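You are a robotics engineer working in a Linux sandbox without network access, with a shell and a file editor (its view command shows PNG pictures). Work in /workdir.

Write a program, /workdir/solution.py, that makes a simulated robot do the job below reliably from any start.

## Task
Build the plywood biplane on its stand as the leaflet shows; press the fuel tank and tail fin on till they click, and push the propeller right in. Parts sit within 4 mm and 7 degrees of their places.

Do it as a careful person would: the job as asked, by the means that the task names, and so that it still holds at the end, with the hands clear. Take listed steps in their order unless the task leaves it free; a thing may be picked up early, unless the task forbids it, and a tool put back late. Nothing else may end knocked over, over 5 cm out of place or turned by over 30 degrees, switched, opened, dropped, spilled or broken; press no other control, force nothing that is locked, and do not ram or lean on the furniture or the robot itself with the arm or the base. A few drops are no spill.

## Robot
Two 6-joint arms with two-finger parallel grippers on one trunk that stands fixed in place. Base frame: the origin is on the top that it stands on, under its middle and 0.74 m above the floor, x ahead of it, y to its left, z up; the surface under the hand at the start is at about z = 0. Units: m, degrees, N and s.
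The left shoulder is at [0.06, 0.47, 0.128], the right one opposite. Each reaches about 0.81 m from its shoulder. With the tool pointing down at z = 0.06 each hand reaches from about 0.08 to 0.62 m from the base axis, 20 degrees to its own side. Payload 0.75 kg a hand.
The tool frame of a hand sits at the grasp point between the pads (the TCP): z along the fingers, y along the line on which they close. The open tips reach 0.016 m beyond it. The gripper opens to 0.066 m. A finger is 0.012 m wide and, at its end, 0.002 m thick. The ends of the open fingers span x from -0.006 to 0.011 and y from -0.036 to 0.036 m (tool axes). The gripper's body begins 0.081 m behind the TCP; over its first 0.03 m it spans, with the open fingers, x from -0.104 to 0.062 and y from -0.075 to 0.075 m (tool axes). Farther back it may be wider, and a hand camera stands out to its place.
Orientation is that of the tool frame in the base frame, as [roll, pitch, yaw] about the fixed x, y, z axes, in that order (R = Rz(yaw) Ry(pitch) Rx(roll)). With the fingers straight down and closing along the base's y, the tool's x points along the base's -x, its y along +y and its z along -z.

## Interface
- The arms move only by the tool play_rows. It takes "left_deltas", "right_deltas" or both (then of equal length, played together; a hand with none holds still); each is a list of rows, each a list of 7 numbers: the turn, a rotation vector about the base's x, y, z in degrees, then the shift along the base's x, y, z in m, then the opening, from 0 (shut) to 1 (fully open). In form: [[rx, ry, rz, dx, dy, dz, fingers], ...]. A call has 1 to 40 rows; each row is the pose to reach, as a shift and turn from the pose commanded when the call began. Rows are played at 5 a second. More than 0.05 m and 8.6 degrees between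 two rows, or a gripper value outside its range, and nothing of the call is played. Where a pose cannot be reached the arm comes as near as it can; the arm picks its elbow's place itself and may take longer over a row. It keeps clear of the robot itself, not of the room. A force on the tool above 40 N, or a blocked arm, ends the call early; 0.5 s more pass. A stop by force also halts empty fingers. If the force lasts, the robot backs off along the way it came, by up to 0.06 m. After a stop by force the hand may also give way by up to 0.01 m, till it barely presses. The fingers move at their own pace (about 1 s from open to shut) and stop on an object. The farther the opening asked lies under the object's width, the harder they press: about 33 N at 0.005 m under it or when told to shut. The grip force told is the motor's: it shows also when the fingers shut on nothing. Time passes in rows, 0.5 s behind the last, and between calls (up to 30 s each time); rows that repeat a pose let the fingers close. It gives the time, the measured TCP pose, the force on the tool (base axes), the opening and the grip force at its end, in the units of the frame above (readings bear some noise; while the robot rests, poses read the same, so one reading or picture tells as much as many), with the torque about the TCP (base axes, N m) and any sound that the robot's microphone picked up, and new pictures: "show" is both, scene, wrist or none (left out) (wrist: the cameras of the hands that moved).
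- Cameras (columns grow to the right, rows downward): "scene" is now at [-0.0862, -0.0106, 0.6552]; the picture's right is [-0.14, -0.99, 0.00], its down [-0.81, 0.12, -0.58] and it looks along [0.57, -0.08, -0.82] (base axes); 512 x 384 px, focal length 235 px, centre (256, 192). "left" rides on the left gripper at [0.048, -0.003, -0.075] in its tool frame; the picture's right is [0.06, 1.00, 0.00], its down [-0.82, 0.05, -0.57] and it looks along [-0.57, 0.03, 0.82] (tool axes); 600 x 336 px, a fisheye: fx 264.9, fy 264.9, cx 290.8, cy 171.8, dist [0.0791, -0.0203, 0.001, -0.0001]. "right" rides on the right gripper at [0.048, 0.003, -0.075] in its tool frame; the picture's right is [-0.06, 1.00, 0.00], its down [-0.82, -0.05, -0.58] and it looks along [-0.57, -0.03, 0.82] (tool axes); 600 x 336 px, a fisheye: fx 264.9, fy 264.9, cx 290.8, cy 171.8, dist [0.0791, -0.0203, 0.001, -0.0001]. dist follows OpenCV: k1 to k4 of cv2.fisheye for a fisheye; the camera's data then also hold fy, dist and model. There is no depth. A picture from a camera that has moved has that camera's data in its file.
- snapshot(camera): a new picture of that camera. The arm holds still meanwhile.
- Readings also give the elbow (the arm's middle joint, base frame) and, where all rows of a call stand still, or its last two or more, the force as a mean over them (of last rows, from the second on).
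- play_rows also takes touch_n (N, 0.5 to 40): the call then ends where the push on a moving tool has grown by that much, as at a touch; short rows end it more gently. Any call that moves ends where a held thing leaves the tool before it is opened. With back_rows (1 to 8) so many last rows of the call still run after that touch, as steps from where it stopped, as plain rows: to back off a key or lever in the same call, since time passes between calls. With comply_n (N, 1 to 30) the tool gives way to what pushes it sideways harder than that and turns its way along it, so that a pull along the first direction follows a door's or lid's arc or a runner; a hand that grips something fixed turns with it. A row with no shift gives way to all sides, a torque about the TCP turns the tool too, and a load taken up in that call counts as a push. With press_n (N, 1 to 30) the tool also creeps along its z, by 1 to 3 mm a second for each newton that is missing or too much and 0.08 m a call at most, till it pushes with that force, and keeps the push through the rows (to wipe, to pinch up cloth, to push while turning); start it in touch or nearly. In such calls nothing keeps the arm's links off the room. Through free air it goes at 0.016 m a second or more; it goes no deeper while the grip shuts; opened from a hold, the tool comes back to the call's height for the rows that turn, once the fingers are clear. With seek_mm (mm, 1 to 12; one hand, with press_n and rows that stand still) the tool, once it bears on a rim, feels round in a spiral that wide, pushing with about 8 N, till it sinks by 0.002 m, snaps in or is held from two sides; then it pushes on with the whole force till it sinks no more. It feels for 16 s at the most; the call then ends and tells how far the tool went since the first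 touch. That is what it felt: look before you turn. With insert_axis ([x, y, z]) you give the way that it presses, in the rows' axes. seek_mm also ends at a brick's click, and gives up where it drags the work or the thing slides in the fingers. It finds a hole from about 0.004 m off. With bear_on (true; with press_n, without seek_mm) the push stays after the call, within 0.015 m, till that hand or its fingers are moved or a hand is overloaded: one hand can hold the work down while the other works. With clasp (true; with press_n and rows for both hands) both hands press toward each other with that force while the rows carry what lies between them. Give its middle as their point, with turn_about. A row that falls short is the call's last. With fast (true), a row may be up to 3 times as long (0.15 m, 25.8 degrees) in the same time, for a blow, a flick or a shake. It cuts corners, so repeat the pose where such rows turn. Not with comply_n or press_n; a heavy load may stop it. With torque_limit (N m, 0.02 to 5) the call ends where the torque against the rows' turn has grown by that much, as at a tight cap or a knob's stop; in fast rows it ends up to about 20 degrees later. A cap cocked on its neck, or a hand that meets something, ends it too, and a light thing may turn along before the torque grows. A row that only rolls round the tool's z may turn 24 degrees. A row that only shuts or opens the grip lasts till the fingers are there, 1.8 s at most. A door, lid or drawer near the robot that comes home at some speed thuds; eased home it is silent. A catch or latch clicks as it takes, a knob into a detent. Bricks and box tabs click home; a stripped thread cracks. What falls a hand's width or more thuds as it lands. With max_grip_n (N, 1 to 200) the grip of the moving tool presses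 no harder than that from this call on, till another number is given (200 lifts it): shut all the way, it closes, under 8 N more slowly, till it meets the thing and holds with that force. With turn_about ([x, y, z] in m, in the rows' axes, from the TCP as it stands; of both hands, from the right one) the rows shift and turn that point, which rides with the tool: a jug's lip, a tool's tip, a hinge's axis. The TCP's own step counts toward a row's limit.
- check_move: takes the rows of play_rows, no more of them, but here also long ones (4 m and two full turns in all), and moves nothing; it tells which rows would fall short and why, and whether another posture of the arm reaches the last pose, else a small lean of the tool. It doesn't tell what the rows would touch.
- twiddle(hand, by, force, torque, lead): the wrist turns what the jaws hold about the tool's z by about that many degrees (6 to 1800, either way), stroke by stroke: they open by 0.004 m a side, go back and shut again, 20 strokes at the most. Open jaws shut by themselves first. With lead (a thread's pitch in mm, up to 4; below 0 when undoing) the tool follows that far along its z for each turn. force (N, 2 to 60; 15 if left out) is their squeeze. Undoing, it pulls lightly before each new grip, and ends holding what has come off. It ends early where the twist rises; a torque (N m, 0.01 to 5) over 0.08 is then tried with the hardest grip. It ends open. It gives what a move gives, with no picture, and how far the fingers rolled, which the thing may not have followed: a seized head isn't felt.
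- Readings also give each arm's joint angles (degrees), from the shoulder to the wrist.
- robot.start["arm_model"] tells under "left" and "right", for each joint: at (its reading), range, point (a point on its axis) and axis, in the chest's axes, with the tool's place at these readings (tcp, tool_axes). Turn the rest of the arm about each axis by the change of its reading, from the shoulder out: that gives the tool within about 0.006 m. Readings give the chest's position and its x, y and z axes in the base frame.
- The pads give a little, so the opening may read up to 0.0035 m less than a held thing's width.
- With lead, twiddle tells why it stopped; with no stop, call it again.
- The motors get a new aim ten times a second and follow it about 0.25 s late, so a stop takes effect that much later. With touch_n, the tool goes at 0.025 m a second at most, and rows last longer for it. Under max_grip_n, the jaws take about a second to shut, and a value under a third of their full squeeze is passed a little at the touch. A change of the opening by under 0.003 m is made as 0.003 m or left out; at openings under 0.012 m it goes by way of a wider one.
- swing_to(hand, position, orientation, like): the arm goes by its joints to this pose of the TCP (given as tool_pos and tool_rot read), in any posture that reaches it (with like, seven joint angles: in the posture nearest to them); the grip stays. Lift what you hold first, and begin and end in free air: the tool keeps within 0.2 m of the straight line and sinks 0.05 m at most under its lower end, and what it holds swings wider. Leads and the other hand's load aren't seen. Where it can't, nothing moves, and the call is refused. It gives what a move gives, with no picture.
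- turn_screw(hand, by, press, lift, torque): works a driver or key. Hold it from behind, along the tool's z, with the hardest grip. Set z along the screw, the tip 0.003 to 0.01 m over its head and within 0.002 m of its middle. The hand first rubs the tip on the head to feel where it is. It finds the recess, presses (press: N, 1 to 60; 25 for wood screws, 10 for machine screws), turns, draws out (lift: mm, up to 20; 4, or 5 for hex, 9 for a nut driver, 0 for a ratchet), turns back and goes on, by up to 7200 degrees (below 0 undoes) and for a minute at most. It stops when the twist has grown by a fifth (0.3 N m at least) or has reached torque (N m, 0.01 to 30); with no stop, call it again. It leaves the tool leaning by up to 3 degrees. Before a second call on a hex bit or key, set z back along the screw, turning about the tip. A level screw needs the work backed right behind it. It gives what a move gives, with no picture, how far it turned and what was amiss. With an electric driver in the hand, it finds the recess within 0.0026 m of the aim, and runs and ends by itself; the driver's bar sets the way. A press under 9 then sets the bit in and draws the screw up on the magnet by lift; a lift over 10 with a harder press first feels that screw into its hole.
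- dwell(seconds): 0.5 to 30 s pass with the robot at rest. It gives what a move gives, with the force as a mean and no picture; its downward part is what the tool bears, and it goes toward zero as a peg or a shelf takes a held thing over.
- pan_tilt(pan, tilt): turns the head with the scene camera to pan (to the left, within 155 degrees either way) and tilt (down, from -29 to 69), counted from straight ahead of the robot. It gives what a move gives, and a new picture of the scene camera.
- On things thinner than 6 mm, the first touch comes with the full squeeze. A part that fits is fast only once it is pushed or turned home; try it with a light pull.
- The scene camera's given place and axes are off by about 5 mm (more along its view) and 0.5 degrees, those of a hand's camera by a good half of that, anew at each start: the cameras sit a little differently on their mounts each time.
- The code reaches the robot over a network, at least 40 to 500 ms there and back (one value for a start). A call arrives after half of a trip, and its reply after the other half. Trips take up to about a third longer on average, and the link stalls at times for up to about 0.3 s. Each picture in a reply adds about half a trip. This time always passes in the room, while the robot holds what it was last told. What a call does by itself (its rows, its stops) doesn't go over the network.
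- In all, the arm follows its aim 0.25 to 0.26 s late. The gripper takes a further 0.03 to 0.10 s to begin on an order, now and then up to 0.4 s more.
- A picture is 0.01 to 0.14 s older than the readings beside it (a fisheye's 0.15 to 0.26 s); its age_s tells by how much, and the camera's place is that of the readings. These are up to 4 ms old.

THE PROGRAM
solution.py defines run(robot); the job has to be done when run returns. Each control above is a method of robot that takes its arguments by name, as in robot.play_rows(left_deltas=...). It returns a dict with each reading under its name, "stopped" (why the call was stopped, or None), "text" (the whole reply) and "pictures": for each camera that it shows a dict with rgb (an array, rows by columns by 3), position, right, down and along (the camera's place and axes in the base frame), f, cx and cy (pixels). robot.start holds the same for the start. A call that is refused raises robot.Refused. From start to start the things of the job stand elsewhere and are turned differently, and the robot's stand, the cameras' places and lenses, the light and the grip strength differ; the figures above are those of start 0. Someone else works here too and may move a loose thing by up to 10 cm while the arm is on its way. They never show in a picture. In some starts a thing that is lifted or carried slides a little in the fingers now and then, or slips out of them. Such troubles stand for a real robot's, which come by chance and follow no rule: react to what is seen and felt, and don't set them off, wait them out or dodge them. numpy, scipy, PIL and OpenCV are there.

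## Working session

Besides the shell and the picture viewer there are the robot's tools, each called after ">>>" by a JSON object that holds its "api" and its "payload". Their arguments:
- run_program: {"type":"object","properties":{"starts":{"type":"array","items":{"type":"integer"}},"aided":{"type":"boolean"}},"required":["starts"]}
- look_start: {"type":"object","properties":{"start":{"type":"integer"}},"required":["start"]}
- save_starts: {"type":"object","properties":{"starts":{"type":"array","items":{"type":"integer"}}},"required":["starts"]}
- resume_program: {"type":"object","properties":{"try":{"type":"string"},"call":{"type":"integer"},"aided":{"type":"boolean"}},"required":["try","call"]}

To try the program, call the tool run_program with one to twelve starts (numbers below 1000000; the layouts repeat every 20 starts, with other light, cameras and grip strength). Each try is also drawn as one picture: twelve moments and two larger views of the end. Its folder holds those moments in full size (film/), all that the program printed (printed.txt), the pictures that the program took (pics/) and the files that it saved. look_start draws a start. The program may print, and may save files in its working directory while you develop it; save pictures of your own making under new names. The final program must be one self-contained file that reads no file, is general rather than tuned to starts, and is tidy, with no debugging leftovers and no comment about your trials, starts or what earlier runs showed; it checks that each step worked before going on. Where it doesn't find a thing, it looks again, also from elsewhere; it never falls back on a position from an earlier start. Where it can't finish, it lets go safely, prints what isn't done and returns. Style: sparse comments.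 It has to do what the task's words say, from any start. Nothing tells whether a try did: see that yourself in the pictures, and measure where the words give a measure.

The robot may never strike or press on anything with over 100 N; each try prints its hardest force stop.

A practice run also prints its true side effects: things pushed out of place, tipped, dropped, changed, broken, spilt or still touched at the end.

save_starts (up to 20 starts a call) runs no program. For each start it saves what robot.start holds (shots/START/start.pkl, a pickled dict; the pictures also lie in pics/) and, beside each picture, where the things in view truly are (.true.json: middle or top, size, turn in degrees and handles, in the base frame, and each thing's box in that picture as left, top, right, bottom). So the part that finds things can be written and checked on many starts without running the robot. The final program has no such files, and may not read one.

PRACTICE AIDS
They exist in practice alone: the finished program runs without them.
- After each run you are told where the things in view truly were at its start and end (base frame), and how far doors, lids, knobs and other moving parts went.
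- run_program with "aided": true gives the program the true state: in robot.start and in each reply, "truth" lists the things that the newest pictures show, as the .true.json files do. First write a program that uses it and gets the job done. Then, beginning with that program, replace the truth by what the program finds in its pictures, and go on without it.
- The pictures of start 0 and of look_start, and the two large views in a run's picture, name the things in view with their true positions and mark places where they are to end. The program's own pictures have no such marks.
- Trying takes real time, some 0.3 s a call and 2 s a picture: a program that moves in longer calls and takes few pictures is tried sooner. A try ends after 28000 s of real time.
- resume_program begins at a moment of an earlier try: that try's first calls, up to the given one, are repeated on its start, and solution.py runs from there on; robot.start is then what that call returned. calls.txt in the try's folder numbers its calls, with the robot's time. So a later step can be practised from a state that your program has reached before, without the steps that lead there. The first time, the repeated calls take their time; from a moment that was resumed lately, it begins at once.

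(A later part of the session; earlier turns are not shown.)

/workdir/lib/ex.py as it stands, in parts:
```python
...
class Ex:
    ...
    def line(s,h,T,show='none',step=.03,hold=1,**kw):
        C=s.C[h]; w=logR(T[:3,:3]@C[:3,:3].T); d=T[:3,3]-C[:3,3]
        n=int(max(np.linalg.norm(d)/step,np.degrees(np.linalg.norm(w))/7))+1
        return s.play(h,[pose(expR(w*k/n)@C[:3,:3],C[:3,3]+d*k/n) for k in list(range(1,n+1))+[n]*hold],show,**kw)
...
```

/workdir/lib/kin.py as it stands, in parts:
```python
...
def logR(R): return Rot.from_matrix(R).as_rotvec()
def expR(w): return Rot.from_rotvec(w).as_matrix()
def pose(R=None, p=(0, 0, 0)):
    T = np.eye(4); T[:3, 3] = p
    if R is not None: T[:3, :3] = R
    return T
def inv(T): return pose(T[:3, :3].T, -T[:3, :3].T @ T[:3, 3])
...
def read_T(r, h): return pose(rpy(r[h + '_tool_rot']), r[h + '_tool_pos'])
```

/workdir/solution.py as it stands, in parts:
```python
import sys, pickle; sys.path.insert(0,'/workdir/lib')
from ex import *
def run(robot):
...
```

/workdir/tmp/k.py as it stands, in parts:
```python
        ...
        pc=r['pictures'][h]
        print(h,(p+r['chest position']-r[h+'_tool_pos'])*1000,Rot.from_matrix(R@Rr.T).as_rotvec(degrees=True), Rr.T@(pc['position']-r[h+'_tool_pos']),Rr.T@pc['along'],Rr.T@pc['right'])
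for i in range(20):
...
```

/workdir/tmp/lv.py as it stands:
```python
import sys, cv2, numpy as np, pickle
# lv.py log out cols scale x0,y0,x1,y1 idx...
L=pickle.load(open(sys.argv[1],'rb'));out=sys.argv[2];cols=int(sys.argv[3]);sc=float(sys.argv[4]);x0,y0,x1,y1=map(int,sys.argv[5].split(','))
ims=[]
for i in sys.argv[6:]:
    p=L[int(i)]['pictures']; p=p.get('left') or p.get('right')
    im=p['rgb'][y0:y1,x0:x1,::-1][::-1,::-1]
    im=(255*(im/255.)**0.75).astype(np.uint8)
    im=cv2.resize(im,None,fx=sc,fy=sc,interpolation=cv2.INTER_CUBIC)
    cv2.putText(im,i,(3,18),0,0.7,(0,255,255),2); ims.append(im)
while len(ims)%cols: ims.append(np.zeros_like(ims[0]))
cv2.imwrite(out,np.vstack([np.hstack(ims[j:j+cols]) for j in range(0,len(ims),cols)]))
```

View /workdir/tmp/b.png

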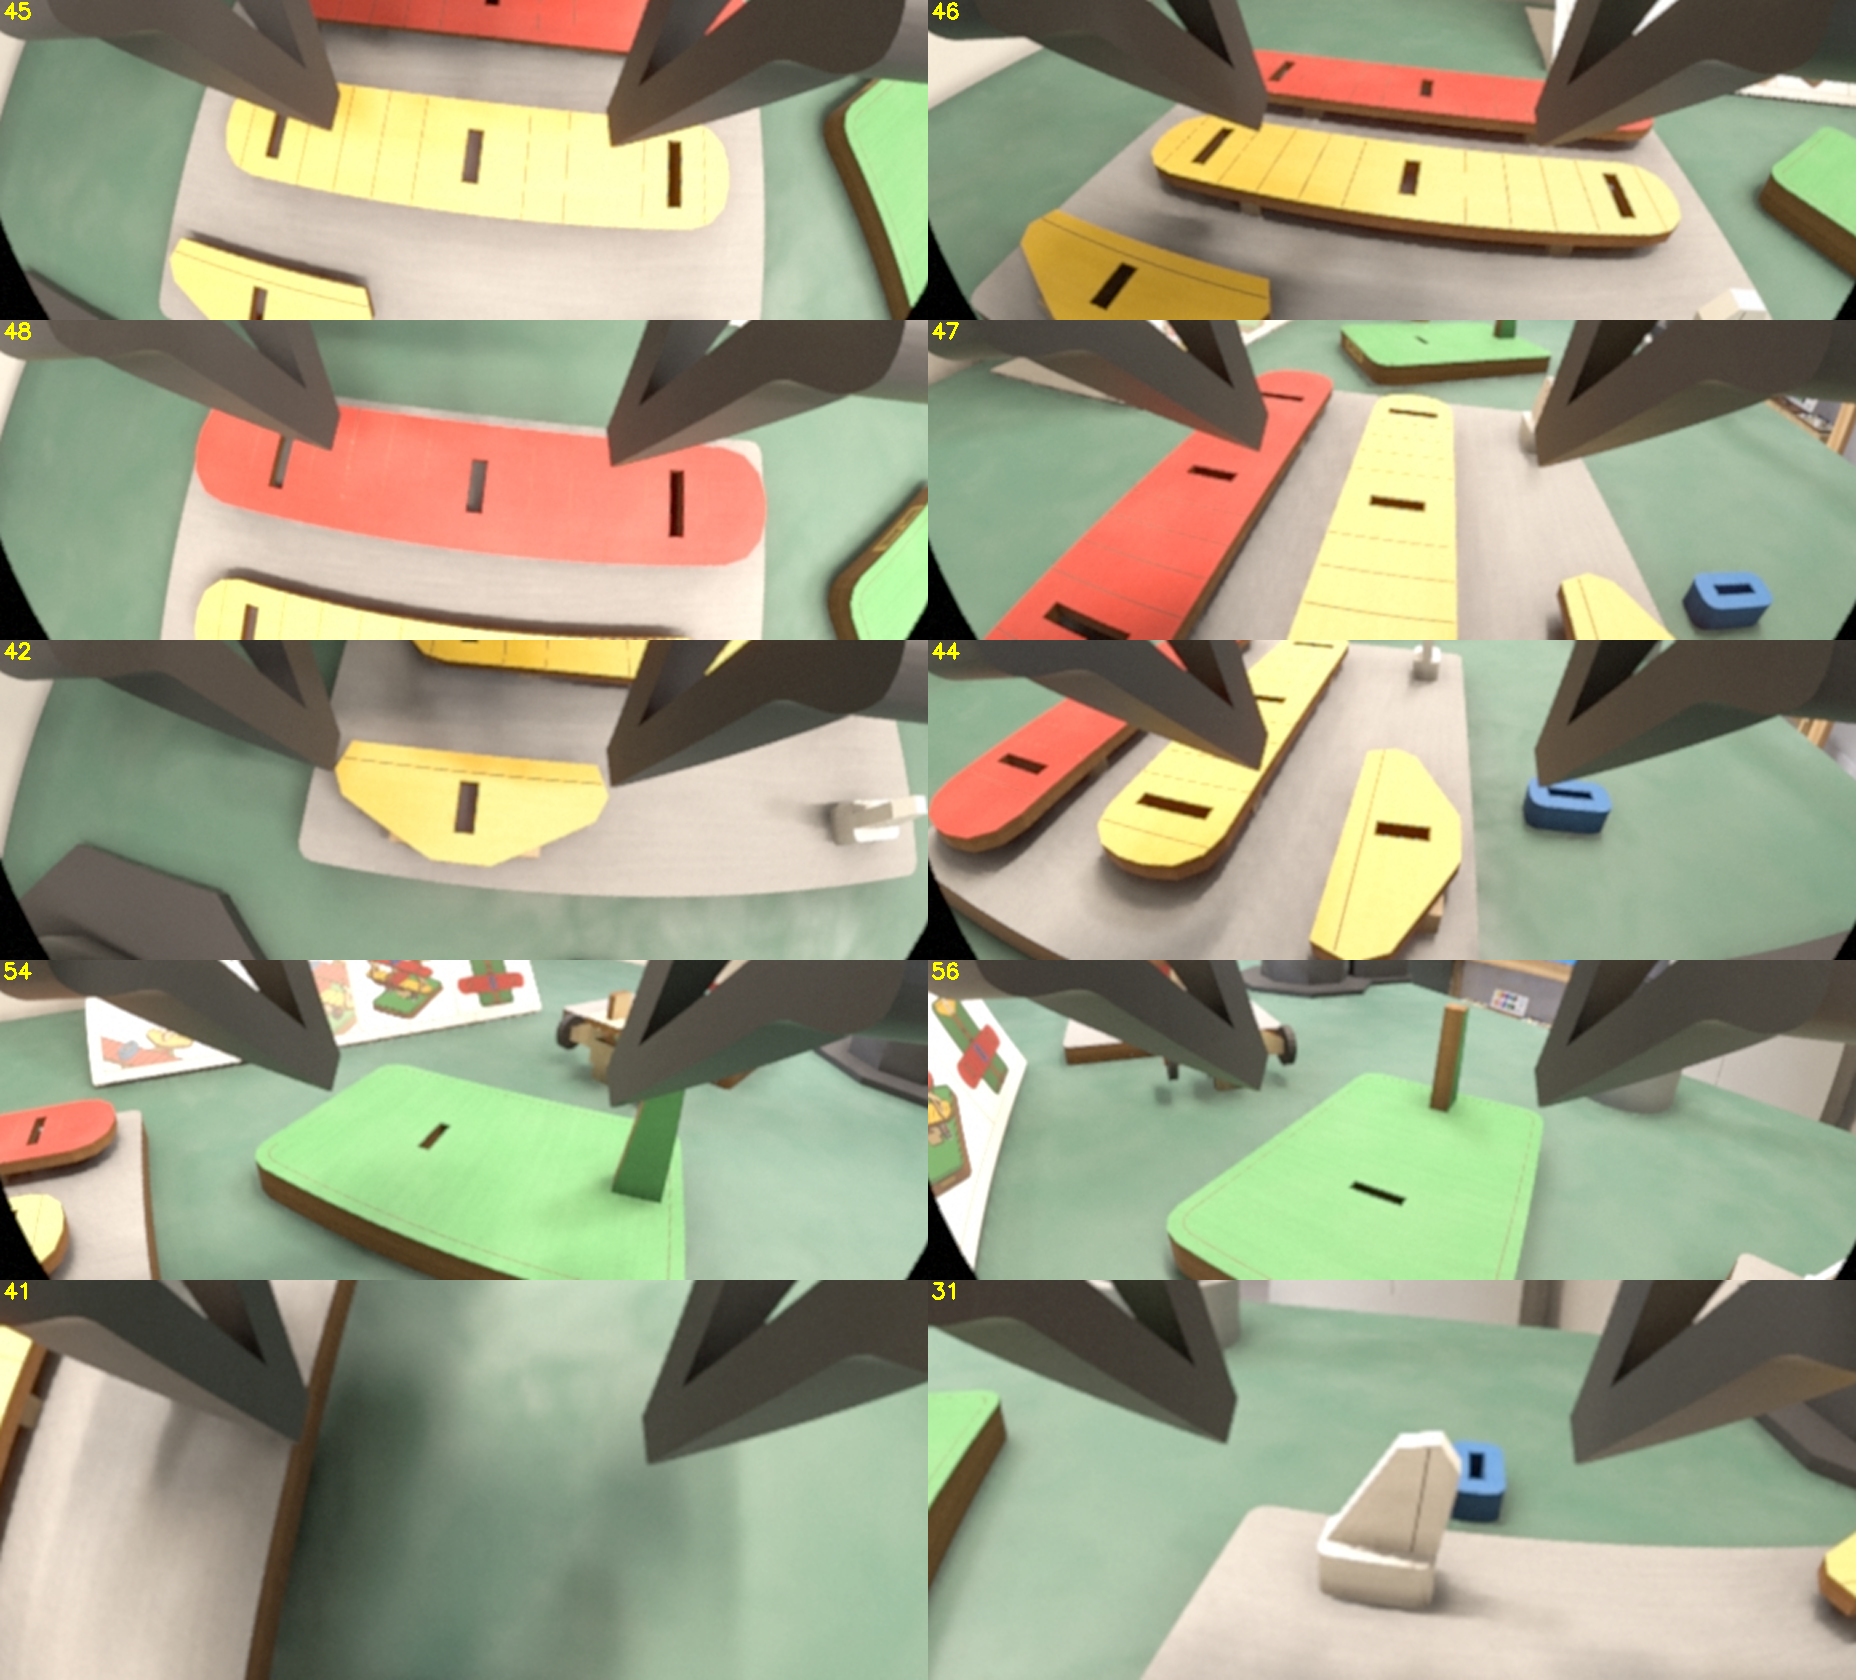

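```bash
cd /workdir
cat > lib/geo.py <<'E'
import numpy as np, cv2
from kin import *

AXES = {'x': [1, 2, 0], 'y': [0, 2, 1], 'z': [0, 1, 2]}
MATS = ['mat', 'edge', 'ply', 'grey', 'green', 'yellow', 'red', 'white', 'blue', 'tyre', 'brass', 'dark', 'finger']


class Prism:
    """An outline with holes (mm), drawn out along an axis from lo to hi."""

    def __init__(self, axis, lo, hi, rings, cap, side='edge', quiet=False):
        self.ix, self.lo, self.hi, self.quiet = AXES[axis], lo / 1e3, hi / 1e3, quiet
        self.cap, self.side = MATS.index(cap), MATS.index(side)
        self.rings = []
        for k, ring in enumerate(rings):
            p = np.array(ring, float) / 1e3
            area = np.sum(p[:, 0] * np.roll(p[:, 1], -1) - p[:, 1] * np.roll(p[:, 0], -1))
            self.rings.append(p if (area > 0) == (k == 0) else p[::-1])
        self.a = np.vstack(self.rings)
        self.e = np.vstack([np.roll(p, -1, 0) - p for p in self.rings])
        self.n = self.e[:, ::-1] * [1, -1] / np.linalg.norm(self.e, axis=1)[:, None]
        self.box = np.array([[*self.a.min(0), self.lo], [*self.a.max(0), self.hi]])
        self.back = np.argsort(self.ix)

    def inside(self, p):
        a, e = self.a, self.e
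        y = p[:, 1:2] - a[:, 1]
        span = (y >= 0) != (y >= e[:, 1])
        return (span & (p[:, :1] < a[:, 0] + y * e[:, 0] / np.where(e[:, 1] == 0, 1, e[:, 1]))).sum(1) % 2 == 1

    def hit(self, o, d):
        """Rays from o along d: the ones that hit, their distance and the face (-1 is a cap)."""
        o, d = o[self.ix], d[:, self.ix] + 1e-12
        t0, t1 = (self.box[0] - o) / d, (self.box[1] - o) / d
        near, far = np.minimum(t0, t1), np.maximum(t0, t1)
        k = np.flatnonzero((near.max(1) <= far.min(1)) & (far.min(1) > 0))
        if not len(k):
            return k, k, k
        d, near, far = d[k], near[k, 2], far[k, 2]
        w = self.a - o[:2]
        den = d[:, :1] * self.e[:, 1] - d[:, 1:2] * self.e[:, 0] + 1e-18
        t = (w[:, 0] * self.e[:, 1] - w[:, 1] * self.e[:, 0]) / den
        u = (w[:, 0] * d[:, 1:2] - w[:, 1] * d[:, :1]) / den
        t = np.where((den < 0) & (u >= 0) & (u <= 1) & (t > np.maximum(near, 0)[:, None]) & (t < far[:, None]), t, np.inf)
        face, t = t.argmin(1), t.min(1)
        cap = (near > 0) & self.inside(o[:2] + d[:, :2] * near[:, None])
        face[cap], t[cap] = -1, near[cap]
        return k, t, face

    def distance(self, p):
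        p = p[:, self.ix]
        w = p[:, None, :2] - self.a
        u = np.clip((w * self.e).sum(2) / (self.e ** 2).sum(1), 0, 1)
        flat = np.linalg.norm(w - u[..., None] * self.e, axis=2).min(1) * np.where(self.inside(p), -1, 1)
        along = np.maximum(self.lo - p[:, 2], p[:, 2] - self.hi)
        return np.hypot(np.maximum(flat, 0), np.maximum(along, 0)) + np.minimum(np.maximum(flat, along), 0)

    def edges(self):
        """Rows of: start, end, the normals of the two faces that meet there."""
        out, up, k = [], np.array([0, 0, 1.]), 0
        for ring in self.rings:
            n = np.c_[self.n[k:k + len(ring)], np.zeros(len(ring))]
            k += len(ring)
            for i, p in enumerate(ring):
                q = ring[(i + 1) % len(ring)]
                out.append([[*p, self.lo], [*q, self.lo], n[i], -up])
                out.append([[*p, self.hi], [*q, self.hi], n[i], up])
                out.append([[*p, self.lo], [*p, self.hi], n[i], n[i - 1]])
        return np.array(out)[:, :, self.back]


class Shape:
    def __init__(self, prisms, step=1.5):
        self.prisms = prisms
        self.lines = np.vstack([p.edges() for p in prisms if not p.quiet])
        length = np.linalg.norm(self.lines[:, 1] - self.lines[:, 0], axis=1)
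        count = np.maximum(np.round(length * 1e3 / step), 1).astype(int)
        self.line = np.repeat(np.arange(len(count)), count)
        self.u = np.concatenate([(np.arange(c) + .5) / c for c in count])
        a, b, self.n1, self.n2 = self.lines[self.line].transpose(1, 0, 2)
        self.p = a + (b - a) * self.u[:, None]
        self.t = (b - a) / length[self.line, None]
        self.gap = (length / count)[self.line]
        self.crease = (self.n1 * self.n2).sum(1) < .75
        corners = np.vstack([p.box[:, p.back] for p in prisms])
        self.lo, self.hi = corners.min(0), corners.max(0)
        self.mid, self.radius = (self.lo + self.hi) / 2, np.linalg.norm(self.hi - self.lo) / 2


def apply(T, p):
    return p @ T[:3, :3].T + T[:3, 3]


def cast(things, o, d):
    """First hits of rays on (shape, pose) pairs or the table: distance, thing, face number, material, normal."""
    t = np.where(d[:, 2] < -1e-3, -o[2] / np.minimum(d[:, 2], -1e-3), 9.)
    who, face, mat = np.full(len(d), -1), np.zeros(len(d), int), np.zeros(len(d), int)
    normal = np.tile([0, 0, 1.], (len(d), 1))
    for i, (shape, T) in enumerate(things):
        c = apply(T, shape.mid) - o
        s = np.flatnonzero(c @ c - np.maximum(d @ c, 0) ** 2 < shape.radius ** 2)
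        if not len(s):
            continue
        lo, ld = (o - T[:3, 3]) @ T[:3, :3], d[s] @ T[:3, :3]
        for j, p in enumerate(shape.prisms):
            k, tk, f = p.hit(lo, ld)
            m = tk < t[s[k]]
            if m.any():
                k, f = k[m], f[m]
                n = np.c_[p.n[f], np.zeros(len(f))]
                n[f < 0] = np.outer(-np.sign(ld[k[f < 0], p.ix[2]]), [0, 0, 1])
                k = s[k]
                t[k], who[k], face[k] = tk[m], i, (i + 1) * 10000 + j * 100 + f + 1
                mat[k], normal[k] = np.where(f < 0, p.cap, p.side), n[:, p.back] @ T[:3, :3].T
    return t, who, face, mat, normal


class Picture:
    def __init__(self, data):
        self.rgb = np.asarray(data['rgb'])
        self.f, self.c = data['f'], np.array([data['cx'], data['cy']]) - PIXEL_SHIFT
        self.k = data.get('dist')
        U, _, V = np.linalg.svd(np.array([data['right'], data['down'], data['along']], float).T)
        self.T = pose(U @ V, data['position'])
        self.h, self.w = self.rgb.shape[:2]
        self.smooth = cv2.GaussianBlur(self.rgb.astype(np.float32), (0, 0), .7)
        if self.k is not None:
            self.angles = np.linspace(0, 1.7, 400)
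            self.radii = self.bend(self.angles)

    def bend(self, a):
        s = a * a
        return a * (1 + s * (self.k[0] + s * (self.k[1] + s * (self.k[2] + s * self.k[3]))))

    def project(self, p):
        if self.k is None:
            return p[..., :2] / np.maximum(p[..., 2:], 1e-3) * self.f + self.c
        r = np.hypot(p[..., 0], p[..., 1]) + 1e-12
        return p[..., :2] * (self.f * self.bend(np.minimum(np.arctan2(r, p[..., 2]), 1.7)) / r)[..., None] + self.c

    def rays(self, uv):
        v = (uv - self.c) / self.f
        r = np.linalg.norm(v, axis=-1) + 1e-12
        a = np.arctan(r) if self.k is None else np.interp(r, self.radii, self.angles)
        return np.concatenate([v * (np.sin(a) / r)[..., None], np.cos(a)[..., None]], -1)

    def within(self, uv, rim=3):
        ok = (uv[..., 0] > rim) & (uv[..., 0] < self.w - 1 - rim) & (uv[..., 1] > rim) & (uv[..., 1] < self.h - 1 - rim)
        return ok if self.k is None else ok & (np.linalg.norm(uv - self.c, axis=-1) < 285)

    def sample(self, uv, image=None):
        flat = uv.reshape(len(uv), -1, 2).astype(np.float32)
        out = cv2.remap(self.smooth if image is None else image, flat[..., 0], flat[..., 1], cv2.INTER_LINEAR, borderMode=cv2.BORDER_REPLICATE)
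        return out.reshape(*uv.shape[:-1], -1)

PIXEL_SHIFT = 0.5
E
cat > lib/parts0.py <<'E'
from geo import *
def rect(w,h,cx=0,cy=0): return [(cx-w/2,cy-h/2),(cx+w/2,cy-h/2),(cx+w/2,cy+h/2),(cx-w/2,cy+h/2)]
def rrect(w,h,r,n=3,cx=0,cy=0):
    return [(cx+sx*(w/2-r)+r*np.cos(a),cy+sy*(h/2-r)+r*np.sin(a)) for k,(sx,sy) in enumerate([(1,1),(-1,1),(-1,-1),(1,-1)]) for a in (k+np.arange(n+1)/n)*np.pi/2]
def disc(r,n,cx=0,cy=0,ph=0): return [(cx+r*np.cos(a),cy+r*np.sin(a)) for a in (np.arange(n)+ph)*2*np.pi/n]
def mirror(h): return list(h)+[(-x,y) for x,y in h[::-1] if x!=0]
E
cat > tmp/rectify.py <<'E'
import sys; sys.path.insert(0,'/workdir/lib')
from geo import *
def rectify(pic,Tcam,Tobj,axis,c,ur,vr,res=6,grid=10):
    # ur, vr in mm
    u=np.arange(ur[0],ur[1],1/res); v=np.arange(vr[1],vr[0],-1/res)
    U,V=np.meshgrid(u,v); P=np.stack([U,V,np.full_like(U,c)],-1)[...,np.argsort(AXES[axis])]/1e3
    uv=pic.project(apply(inv(Tcam)@Tobj,P)).astype(np.float32)
    im=cv2.remap(pic.rgb,uv[...,0],uv[...,1],cv2.INTER_CUBIC)[...,::-1]
    im=(255*(im/255.)**.8).astype(np.uint8).copy()
    ov=im.copy()
    for g in range(int(np.ceil(ur[0]/grid))*grid,int(ur[1]),grid):
        x=int(round((g-ur[0])*res)); cv2.line(ov,(x,0),(x,im.shape[0]),(255,0,0),1)
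    for g in range(int(np.ceil(vr[0]/grid))*grid,int(vr[1]),grid):
        y=int(round((vr[1]-g)*res)); cv2.line(ov,(0,y),(im.shape[1],y),(255,0,0),1)
    im=cv2.addWeighted(im,.7,ov,.3,0)
    for g in range(int(np.ceil(ur[0]/grid))*grid,int(ur[1]),grid): cv2.putText(im,str(g),(int((g-ur[0])*res)-8,12),0,.4,(255,0,0),1)
    for g in range(int(np.ceil(vr[0]/grid))*grid,int(vr[1]),grid): cv2.putText(im,str(g),(0,int((vr[1]-g)*res)+4),0,.4,(255,0,0),1)
    return im
def stack(rows):
    rs=[]
    for r in rows:
        H=max(i.shape[0] for i in r); rs.append(np.hstack([cv2.copyMakeBorder(i,0,H-i.shape[0],0,4,0) for i in r]))
    W=max(r.shape[1] for r in rs)
    return np.vstack([cv2.copyMakeBorder(r,0,4,0,W-r.shape[1],0) for r in rs])
E
```

```text
(no output)
```

```bash
cd /workdir; cat > lib/edge.py <<'E'
from geo import *

def outline(pic, cam, things, wanted, spacing=4.):
    """Points on the edges that the camera should see, with what lies on either side."""
    o, back, rows = cam[:3, 3], inv(cam), []
    for i in wanted:
        s, T = things[i]
        v = (o - T[:3, 3]) @ T[:3, :3] - s.p
        f1, f2 = (v * s.n1).sum(1) > 0, (v * s.n2).sum(1) > 0
        k = np.flatnonzero((f1 != f2) | (f1 & s.crease))
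        M = back @ T
        p = apply(M, s.p[k])
        uv = pic.project(p)
        t = (pic.project(p + 1e-4 * s.t[k] @ M[:3, :3].T) - uv) * 1e4
        scale = np.linalg.norm(t, axis=1) + 1e-9
        run = np.cumsum(scale * s.gap[k]) / spacing
        m = pic.within(uv, 4) & (p[:, 2] > .005) & (np.floor(run) > np.floor(np.r_[0, run[:-1]])) & (scale * np.linalg.norm(p, axis=1) > .25 * pic.f)
        rows.append((np.full(m.sum(), i), k[m], uv[m], (t / scale[:, None])[m], np.linalg.norm(p[m], axis=1), s.p[k[m]], s.line[k[m]]))
    who, k, uv, t, depth, p, line = (np.concatenate(c) for c in zip(*rows))
    n = t[:, ::-1] * [1, -1]
    probes = uv[:, None] + n[:, None] * np.array([-2.6, -.15, .15, 2.6])[:, None]
    far, owner, face, mat, normal = (a.reshape(len(uv), 4, *a.shape[1:]) for a in cast(things, o, pic.rays(probes).reshape(-1, 3) @ cam[:3, :3].T))
    m = (far[:, 1:3].min(1) > depth - .0008) & (owner[:, 1:3] == who[:, None]).any(1) & (face[:, 1] != face[:, 2])
    m &= (mat[:, 1] != mat[:, 2]) | ((normal[:, 1] * normal[:, 2]).sum(1) < .8)
    m &= (mat != MATS.index('finger')).all(1)
    same = lambda a, b: (mat[:, a] == mat[:, b]) & ((normal[:, a] * normal[:, b]).sum(1) > .7)
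    out = dict(who=who, k=k, p=p, line=line + who * 10000, uv=uv, n=n, t=t, depth=depth, mat=mat[:, [0, 3]], normal=normal[:, [0, 3]], clean=same(0, 1) & same(2, 3), own=owner[:, [0, 3]])
    return {key: a[m] for key, a in out.items()}

def pick(e, m):
    return {key: a[m] for key, a in e.items()}

def profile(pic, e, reach):
    s = np.arange(-reach - 1, reach + 1.01, .5)
    uv = e['uv'][:, None, None] + e['n'][:, None, None] * s[:, None, None] + e['t'][:, None, None] * np.array([-1.2, 0, 1.2])[:, None]
    c = pic.sample(uv).mean(2)
    return s[2:-2], c[:, 4:] - c[:, :-4], (c[:, 4:] + c[:, :-4]) / 2

def peaks(s, g, weight=None):
    inner = g[:, 1:-1]
    top = (inner >= g[:, :-2]) & (inner > g[:, 2:])
    score = np.where(top, inner if weight is None else weight[:, 1:-1], 0)
    j = score.argmax(1) + 1
    r = np.arange(len(g))
    a, b, c = g[r, j - 1], g[r, j], g[r, j + 1]
    return s[j] + .25 * np.clip((a - c) / np.minimum(a - 2 * b + c, -1e-6), -1, 1), np.where(score.max(1) > 0, b, 0)

def slope(pic, cam, X, n):
    """How each point's place across its edge changes as it moves in the base frame."""
    p = apply(inv(cam), X)
    uv = pic.project(p)
    return uv, np.stack([((pic.project(p + 1e-5 * a) - uv) * n).sum(1) * 1e5 for a in cam[:3, :3]], 1)
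E
cat > tmp/models.py <<'E'
import sys; sys.path.insert(0,'/workdir/lib')
from parts0 import *
import json, os
P0=dict(
 st_h=16,st_r=12,st_sy=-22,st_sl=22,st_sw=6.6,st_py0=64,st_py1=86,st_py2=69,st_py3=81,st_t=6,st_top=82,
 wb_h=16,wb_r=8,fb_h=16,fb_r=8,
 lw_r=20,lw_cl=21,lw_cw=6.6,lw_cy=0,lw_sx=80,lw_sl=27,lw_sw=6.6,lw_sy=0,
 uw_r=20,uw_cl=21,uw_cw=6.6,uw_cy=0,uw_sx=80,uw_sl=27,uw_sw=6.6,uw_sy=0,
 tp_x0=10,tp_x1=38,tp_y1=-1,tp_y2=8,tp_x3=41,tp_sl=18,tp_sw=6.6,tp_sy=-1,
)
def models(P):
    g=type('P',(),P); M={}
    M['biplane stand']=[Prism('z',0,g.st_h,[rrect(124,184,g.st_r),rect(g.st_sl,g.st_sw,0,g.st_sy)],'green'),
        Prism('x',-g.st_t/2,g.st_t/2,[[(g.st_py0,g.st_h),(g.st_py1,g.st_h),(g.st_py3,g.st_top),(g.st_py2,g.st_top)]],'green')]
    M['wing parts board']=[Prism('z',0,g.wb_h,[rrect(260,200,g.wb_r)],'grey')]
    M['fuselage parts board']=[Prism('z',0,g.fb_h,[rrect(250,190,g.fb_r)],'grey')]
    M['lower wing']=[Prism('z',0,6,[rrect(204,42,g.lw_r),rect(g.lw_cw,g.lw_cl,0,g.lw_cy),rect(g.lw_sw,g.lw_sl,g.lw_sx,g.lw_sy),rect(g.lw_sw,g.lw_sl,-g.lw_sx,g.lw_sy)],'yellow')]
    M['upper wing']=[Prism('z',0,6,[rrect(240,48,g.uw_r),rect(g.uw_cw,g.uw_cl,0,g.uw_cy),rect(g.uw_sw,g.uw_sl,g.uw_sx,g.uw_sy),rect(g.uw_sw,g.uw_sl,-g.uw_sx,g.uw_sy)],'red')]
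    M['tailplane']=[Prism('z',0,6,[mirror([(g.tp_x0,-17),(g.tp_x1,g.tp_y1),(44,g.tp_y2),(g.tp_x3,17)]),rect(g.tp_sw,g.tp_sl,0,g.tp_sy)],'yellow')]
    return M
E
cat > tmp/boot.py <<'E'
import sys; sys.path.insert(0,'/workdir/lib'); sys.path.insert(0,'/workdir/tmp')
from edge import *
from models import *
import pickle
np.set_printoptions(precision=2,suppress=True,linewidth=170)
def tpose(t):
    return pose(rz(np.radians(t['yaw'])),[*t['centre'][:2],t['foot_top_z'][0]])
def fingermask(pics):
    m=np.percentile(np.array([p.rgb.mean(2) for p in pics]),80,axis=0)<75
    m=cv2.morphologyEx(m.astype(np.uint8),cv2.MORPH_OPEN,np.ones((3,3)))
    return cv2.dilate(m,np.ones((11,11)))>0
def unmask(e,mask):
    u=np.round(e['uv']).astype(int); return pick(e,~mask[u[:,1],u[:,0]])
def move(T,x,c):
    R=expR(x[3:]); return pose(R@T[:3,:3],c+R@(T[:3,3]-c)+x[:3])
def gradmaps(pic,sig):
    im=cv2.GaussianBlur(np.log(pic.rgb.astype(np.float32)+15),(0,0),.8)
    gx,gy=cv2.Sobel(im,-1,1,0)/8,cv2.Sobel(im,-1,0,1)/8
    out=[]
    for a in np.arange(8)*np.pi/8:
        al=np.linalg.norm(gx*np.cos(a)+gy*np.sin(a),axis=2); ac=np.linalg.norm(-gx*np.sin(a)+gy*np.cos(a),axis=2)
        v=np.maximum(al-1.5*ac,0); v=v/(v+.06)
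        out.append(cv2.GaussianBlur(v.astype(np.float32),(0,0),sig))
    return np.array(out)
def coarse(pic,cam,things,mask,rng=7,wanted=None):
    e=unmask(outline(pic,cam,things,wanted or range(len(things)),7),mask)
    if len(e['uv'])<20: return cam
    G=gradmaps(pic,2.); G[:,mask]=0.1
    b=np.round(np.arctan2(e['n'][:,1],e['n'][:,0])/(np.pi/8)).astype(int)%8
    d=pic.rays(e['uv']); a=np.radians(np.arange(-rng,rng+.1,.7))
    W=np.stack(np.meshgrid(a,a,np.radians(np.arange(-rng,rng+.1,1.))),-1).reshape(-1,3)
    sc=[]
    for Wc in np.array_split(W,20):
        uv=pic.project(np.einsum('kij,nj->kni',expR(Wc),d)); ok=pic.within(uv,1); u=np.round(uv).astype(int)
        sc.append(np.where(ok,G[b,np.clip(u[...,1],0,pic.h-1),np.clip(u[...,0],0,pic.w-1)],.1).mean(1))
    sc=np.concatenate(sc); return cam@pose(expR(-W[sc.argmax()]))
def refine(pic,cam,things,mask,reaches=(10,8,6,4,3,2.5,2.5),wanted=None):
    cam0=cam
    for reach in reaches:
        e=unmask(outline(pic,cam,things,wanted or range(len(things))),mask)
        if len(e['uv'])<20: return cam,0,0
        s,g,c=profile(pic,e,reach); m=np.linalg.norm(g,axis=2)
        off,st=peaks(s,m,m/(c.mean(2)+30)*np.exp(-.5*(s/reach)**2))
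        X=np.array([apply(things[i][1],p) for i,p in zip(e['who'],e['p'])])
        uv,J=slope(pic,cam,X,e['n']); cc=cam[:3,3]+cam[:3,2]*.12
        A=-np.c_[J,np.cross(X-cc,J)]; x=np.zeros(6)
        for it in range(6):
            r=off-A@x; w=(st>8)*np.where(e['clean'],1,.3)/(1+(r/(reach/4))**2)**(1 if it<2 else 2)
            x=np.linalg.solve((A.T*w)@A+np.diag([1/.003**2]*3+[1/.02**2]*3),(A.T*w)@off)
        cam=move(cam,x,cc)
    return cam,np.mean((abs(r)<1)&(st>8)),len(r)
def draw(pic,cam,things,mask=None,sc=2,wanted=None):
    e=outline(pic,cam,things,wanted or range(len(things)),2.5)
    if mask is not None: e=unmask(e,mask)
    im=cv2.resize((255*(pic.rgb[...,::-1]/255.)**.8).astype(np.uint8),None,fx=sc,fy=sc,interpolation=cv2.INTER_CUBIC)
    for u in np.round((e['uv']+.5)*sc-.5).astype(int): im[u[1]:u[1]+1+(sc>2.5),u[0]:u[0]+1+(sc>2.5)]=(255,0,255) if sc>1.5 else (255,0,0)
    return im
def load(run):
    L=pickle.load(open(f'/workdir/runs/{run}/log.pkl','rb')); V=[]
    for i,r in enumerate(L):
        for h,p in r['pictures'].items():
            if h!='scene': V.append(dict(run=run,i=i,h=h,pic=Picture(p),r=r,tool=read_T(r,h)))
    return V
if __name__=='__main__':
    M={k:Shape(v) for k,v in models(P0).items()}; out={}
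    for run,st in(('005_start0',0),('005_start7',7)):
        V=[v for v in load(run) if st==0 or v['i']<36]
        tr=json.load(open(f'shots/{st}/pics/000_scene.true.json'))['things']
        things=[(M[t['name']],tpose(t)) for t in tr if t['name'] in M]
        mask={h:fingermask([v['pic'] for v in V if v['h']==h]) for h in('left','right')}
        for v in V:
            pic=v['pic']; cam=coarse(pic,pic.T,things,mask[v['h']]); cam,q,n=refine(pic,cam,things,mask[v['h']])
            D=inv(v['tool'])@cam@inv(pic.T)@v['tool']
            out[run,v['i']]=(cam,q,n)
            if q>.5 and n>100: print(st,v['i'],v['h'][0],'%.2f %d'%(q,n),D[:3,3]*1e3,np.degrees(logR(D[:3,:3])))
    pickle.dump(out,open('tmp/cams.pkl','wb'))
E
export OMP_NUM_THREADS=1; time python3 tmp/boot.py
```

```text
0 0 r 0.81 188 [-2.79 -7.14  7.39] [ 0.44 -0.98  4.22]
0 2 r 0.68 237 [-3.94 13.1  26.1 ] [ 1.34 -3.37  7.1 ]
0 3 r 0.51 204 [-5.45  6.81  9.77] [ 2.05 -0.76  3.79]
0 4 r 0.66 238 [-7.8   3.82  7.12] [-0.04 -1.37  5.1 ]
0 5 r 0.63 175 [-2.34  1.99  8.38] [-0.61  0.15  5.32]
0 6 r 0.64 221 [  1.08 -10.16   2.26] [-0.74 -0.48  4.  ]
0 7 r 0.54 343 [-7.91  1.36 -1.56] [2.25 0.83 3.77]
0 8 r 0.63 240 [-8.06  0.32 -0.11] [-0.9  -0.84  5.08]
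0 10 r 0.87 172 [-10.2   -1.64   5.07] [-0.49 -1.11  4.9 ]
0 11 r 0.69 215 [-8.19 -5.18  3.4 ] [-0.6 -1.2  4.5]
0 14 r 1.00 150 [-6.53  0.26  3.72] [-0.63 -0.54  4.96]
0 17 r 0.59 168 [-10.3   -0.27 -10.56] [ 0.01 -2.61  4.67]
0 18 r 0.58 275 [ 1.55  3.53 -0.74] [ 1.31 -1.62  3.88]
0 19 r 0.66 102 [-8.44 -0.84  2.9 ] [-0.16  1.29  3.44]
0 20 r 0.58 116 [ 7.45  1.62 -6.15] [ 1.   -0.44  4.58]
0 21 r 0.99 203 [-4.64  1.05  3.82] [-0.71 -0.41  5.12]
0 22 r 1.00 123 [-5.28  0.34  3.32] [-0.51  0.55  4.49]
0 23 r 0.74 226 [-9.03 -2.91  2.78] [-0.15 -1.21  4.6 ]
0 24 r 0.71 225 [-7.39 -1.57  2.52] [-0.4  -1.24  4.83]
0 25 r 0.87 102 [-8.44 -6.77 10.65] [-1.14 -0.69  6.23]
0 26 r 0.96 145 [-8.62 -2.65  6.47] [ 0.91 -0.45  4.79]
0 27 l 0.63 629 [-5.57  2.12  3.36] [-1.91  0.73 -3.37]
0 28 l 0.73 504 [-2.85  4.77 -0.31] [-0.25  0.93 -3.85]
0 29 l 0.78 537 [1.36 3.6  0.37] [-0.26  2.87 -4.29]
0 30 l 0.69 274 [-4.48  1.68 -3.56] [ 0.53 -0.43 -3.51]
0 31 l 0.69 268 [-3.89 -2.11 -4.18] [-0.55 -1.38 -2.67]
0 32 l 0.56 453 [-0.22  8.34  2.99] [ 1.52 -1.3  -3.62]
0 33 l 0.80 660 [-3.05  0.75 -3.1 ] [ 0.29  1.58 -2.93]
0 34 l 0.69 467 [-0.3  -0.27 -1.81] [ 1.59  1.09 -2.88]
0 35 l 0.67 454 [-5.68  2.54 -2.78] [ 0.41 -0.98 -2.58]
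0 36 l 0.72 275 [-6.05 -1.51 -4.48] [ 1.62  0.47 -4.69]
0 37 l 0.74 367 [-4.96 -4.83 -6.28] [ 2.04  1.55 -8.17]
0 38 l 0.73 379 [-7.77  0.31 -3.98] [ 0.94  0.09 -4.26]
0 39 l 0.75 341 [-7.42 -3.14 -1.72] [ 1.17  0.21 -3.3 ]
0 40 l 0.74 418 [-6.14 -1.85 -2.54] [ 1.15  0.66 -3.84]
0 41 l 0.86 260 [ 1.69 -0.43 -3.43] [ 1.63  0.42 -3.08]
0 42 l 0.81 626 [-2.29 -0.89 -2.26] [ 0.62  1.28 -2.52]
0 43 l 0.78 482 [-3.48  0.67 -0.94] [ 0.01  1.59 -3.94]
0 44 l 0.59 633 [-4.99  1.   -1.93] [ 0.6  -0.53 -3.32]
0 45 l 0.71 632 [-2.4  -0.66 -2.04] [ 0.41  1.66 -2.76]
0 46 l 0.78 679 [-5.15  3.67  1.69] [-0.99  1.15 -3.67]
0 47 l 0.72 538 [-4.89  0.75 -2.28] [ 0.61 -0.57 -3.12]
0 48 l 0.77 505 [-2.48 -4.32 -2.04] [-0.4   1.29 -3.03]
0 49 l 0.77 550 [-3.95  6.25  1.93] [ 0.26  0.85 -3.47]
0 50 l 0.68 335 [-6.24  3.97 -3.28] [ 0.28  3.03 -2.29]
0 51 l 0.84 256 [2.2  1.9  0.23] [ 1.89 -1.01 -2.54]
0 52 l 0.62 225 [-3.44 -9.45  2.22] [-1.84 -0.57 -3.33]
0 53 l 0.55 512 [-3.89  4.02 -2.97] [-0.28  2.34 -1.86]
0 54 l 0.57 329 [-2.42  1.85 -1.25] [-0.89  1.9  -3.53]
0 55 l 0.66 261 [1.01 2.25 1.12] [ 1.13 -1.4  -3.65]
0 56 l 0.58 230 [-3.5  -4.26  1.02] [-0.76 -1.38 -2.3 ]
7 0 r 0.67 271 [ 2.15 -2.69  2.81] [ 0.81  0.91 -2.16]
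7 1 r 0.62 231 [1.74 0.57 1.45] [ 0.18  1.23 -1.79]
7 2 r 0.54 316 [1.69 4.48 0.04] [ 0.69 -0.47 -2.28]
7 3 r 0.61 250 [-1.32 -6.41  0.52] [-3.35 -0.57 -2.27]
7 5 r 0.73 273 [ 4.98  4.6  -2.41] [-0.34  0.71 -1.68]
7 6 r 0.64 327 [ 2.28  0.14 -0.9 ] [-0.82  1.26 -2.17]
7 7 r 0.70 403 [ 0.68 -9.79  0.68] [-0.12  0.89 -2.17]
7 9 r 0.60 127 [ 4.45 -2.68  3.33] [ 0.93 -1.73  0.68]
7 10 r 0.67 239 [ 3.76  2.9  -2.69] [-0.01 -0.24 -2.21]
7 11 r 0.68 231 [ 1.88  0.34 -3.16] [-0.75 -1.08 -1.84]
7 12 r 0.81 104 [-0.81  1.15  2.77] [ 0.71  0.52 -3.1 ]
7 13 r 0.62 125 [-1.52 -2.71  2.59] [ 0.2   1.32 -2.04]
7 14 r 0.85 227 [ 1.2   3.17 -0.18] [-1.41  0.49 -2.18]
7 15 r 0.78 160 [ 2.9   2.88 -1.95] [-0.51  0.58 -2.11]
7 17 r 0.81 192 [ 1.24  0.22 -0.82] [-1.05 -0.34 -1.72]
7 18 r 0.75 256 [ 0.81  1.08 -2.04] [ 0.02 -1.09 -2.33]
7 19 r 0.57 103 [ 2.73  1.36 -0.68] [ 1.8  -0.17 -4.16]
7 20 r 0.70 115 [-2.98 -0.66  1.89] [ 0.73  2.01 -1.55]
7 21 r 0.85 240 [3.39 3.35 0.01] [-1.39 -0.29 -2.02]
7 22 r 0.70 195 [ 7.17 -1.34  6.34] [-1.72 -3.03 -3.15]
7 23 r 0.75 241 [-1.7  -2.77 -3.28] [ 0.05 -0.98 -2.06]
7 24 r 0.65 241 [ 1.98  0.19 -4.56] [-0.32 -1.22 -1.94]
7 25 r 0.73 102 [13.94 -0.49 -9.83] [-0.06  0.12 -2.37]
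7 26 r 0.73 162 [-0.66 -2.82  2.85] [ 0.64  0.46 -2.38]
7 27 l 0.63 142 [2.61 5.41 8.83] [ 1.85 -2.41 -3.05]
7 28 l 0.70 187 [  9.28   0.86 -11.59] [ 1.15  0.19 -3.99]
7 29 l 0.70 110 [-1.05 -3.85 -4.55] [-1.36 -0.4  -3.37]
7 32 l 0.70 312 [ 4.14  4.54 -1.07] [-0.48  0.69 -3.17]
7 33 l 0.59 195 [ 6.08 -4.1  -7.  ] [ 1.2   0.47 -3.68]
7 34 l 0.73 127 [-0.51 -4.25 -7.5 ] [ 2.36 -0.7  -3.17]
7 35 l 0.88 120 [-0.45 -0.85 -4.91] [-0.95  0.26 -2.93]
real	0m26.015s
user	0m24.378s
sys	0m1.073s
```

```bash
cd /workdir; cat > tmp/r1.py <<'E'
from boot import *
from rectify import *
C=pickle.load(open('/workdir/tmp/cams.pkl','rb'))
V={(v['run'],v['i']):v for r in('005_start0','005_start7') for v in load(r)}
TR={r:{t['name']:t for t in json.load(open(f'/workdir/shots/{s}/pics/000_scene.true.json'))['things']} for r,s in(('005_start0',0),('005_start7',7))}
def R(s,i,name,axis,c,ur,vr,res=6,grid=10):
    r='005_start%d'%s; return rectify(V[r,i]['pic'],C[r,i][0],tpose(TR[r][name]),axis,c,ur,vr,res,grid)
if __name__=='__main__':
  cv2.imwrite('/workdir/tmp/a.png',stack([
  [R(0,45,'lower wing','z',6,(-15,110),(-28,28)),R(0,48,'upper wing','z',6,(-15,128),(-28,28))],
  [R(0,42,'tailplane','z',6,(-50,50),(-24,24)),R(0,51,'biplane stand','z',16,(-70,70),(-100,-5),4),R(0,54,'biplane stand','x',-3,(50,100),(10,90),5)],
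  [R(7,9,'fuselage','x',9.5,(-90,90),(-5,78),7),R(7,25,'wing strut','x',-3,(-25,25),(-5,72),7)],
  [R(0,8,'undercarriage','y',3,(-50,50),(-5,78),6),R(7,23,'propeller','y',-11,(-48,48),(-8,28),6),R(0,27,'tail fin','x',-3,(-22,22),(-5,50),9)]]))
E
cd tmp; python3 r1.py
```

```text
(no output)
```

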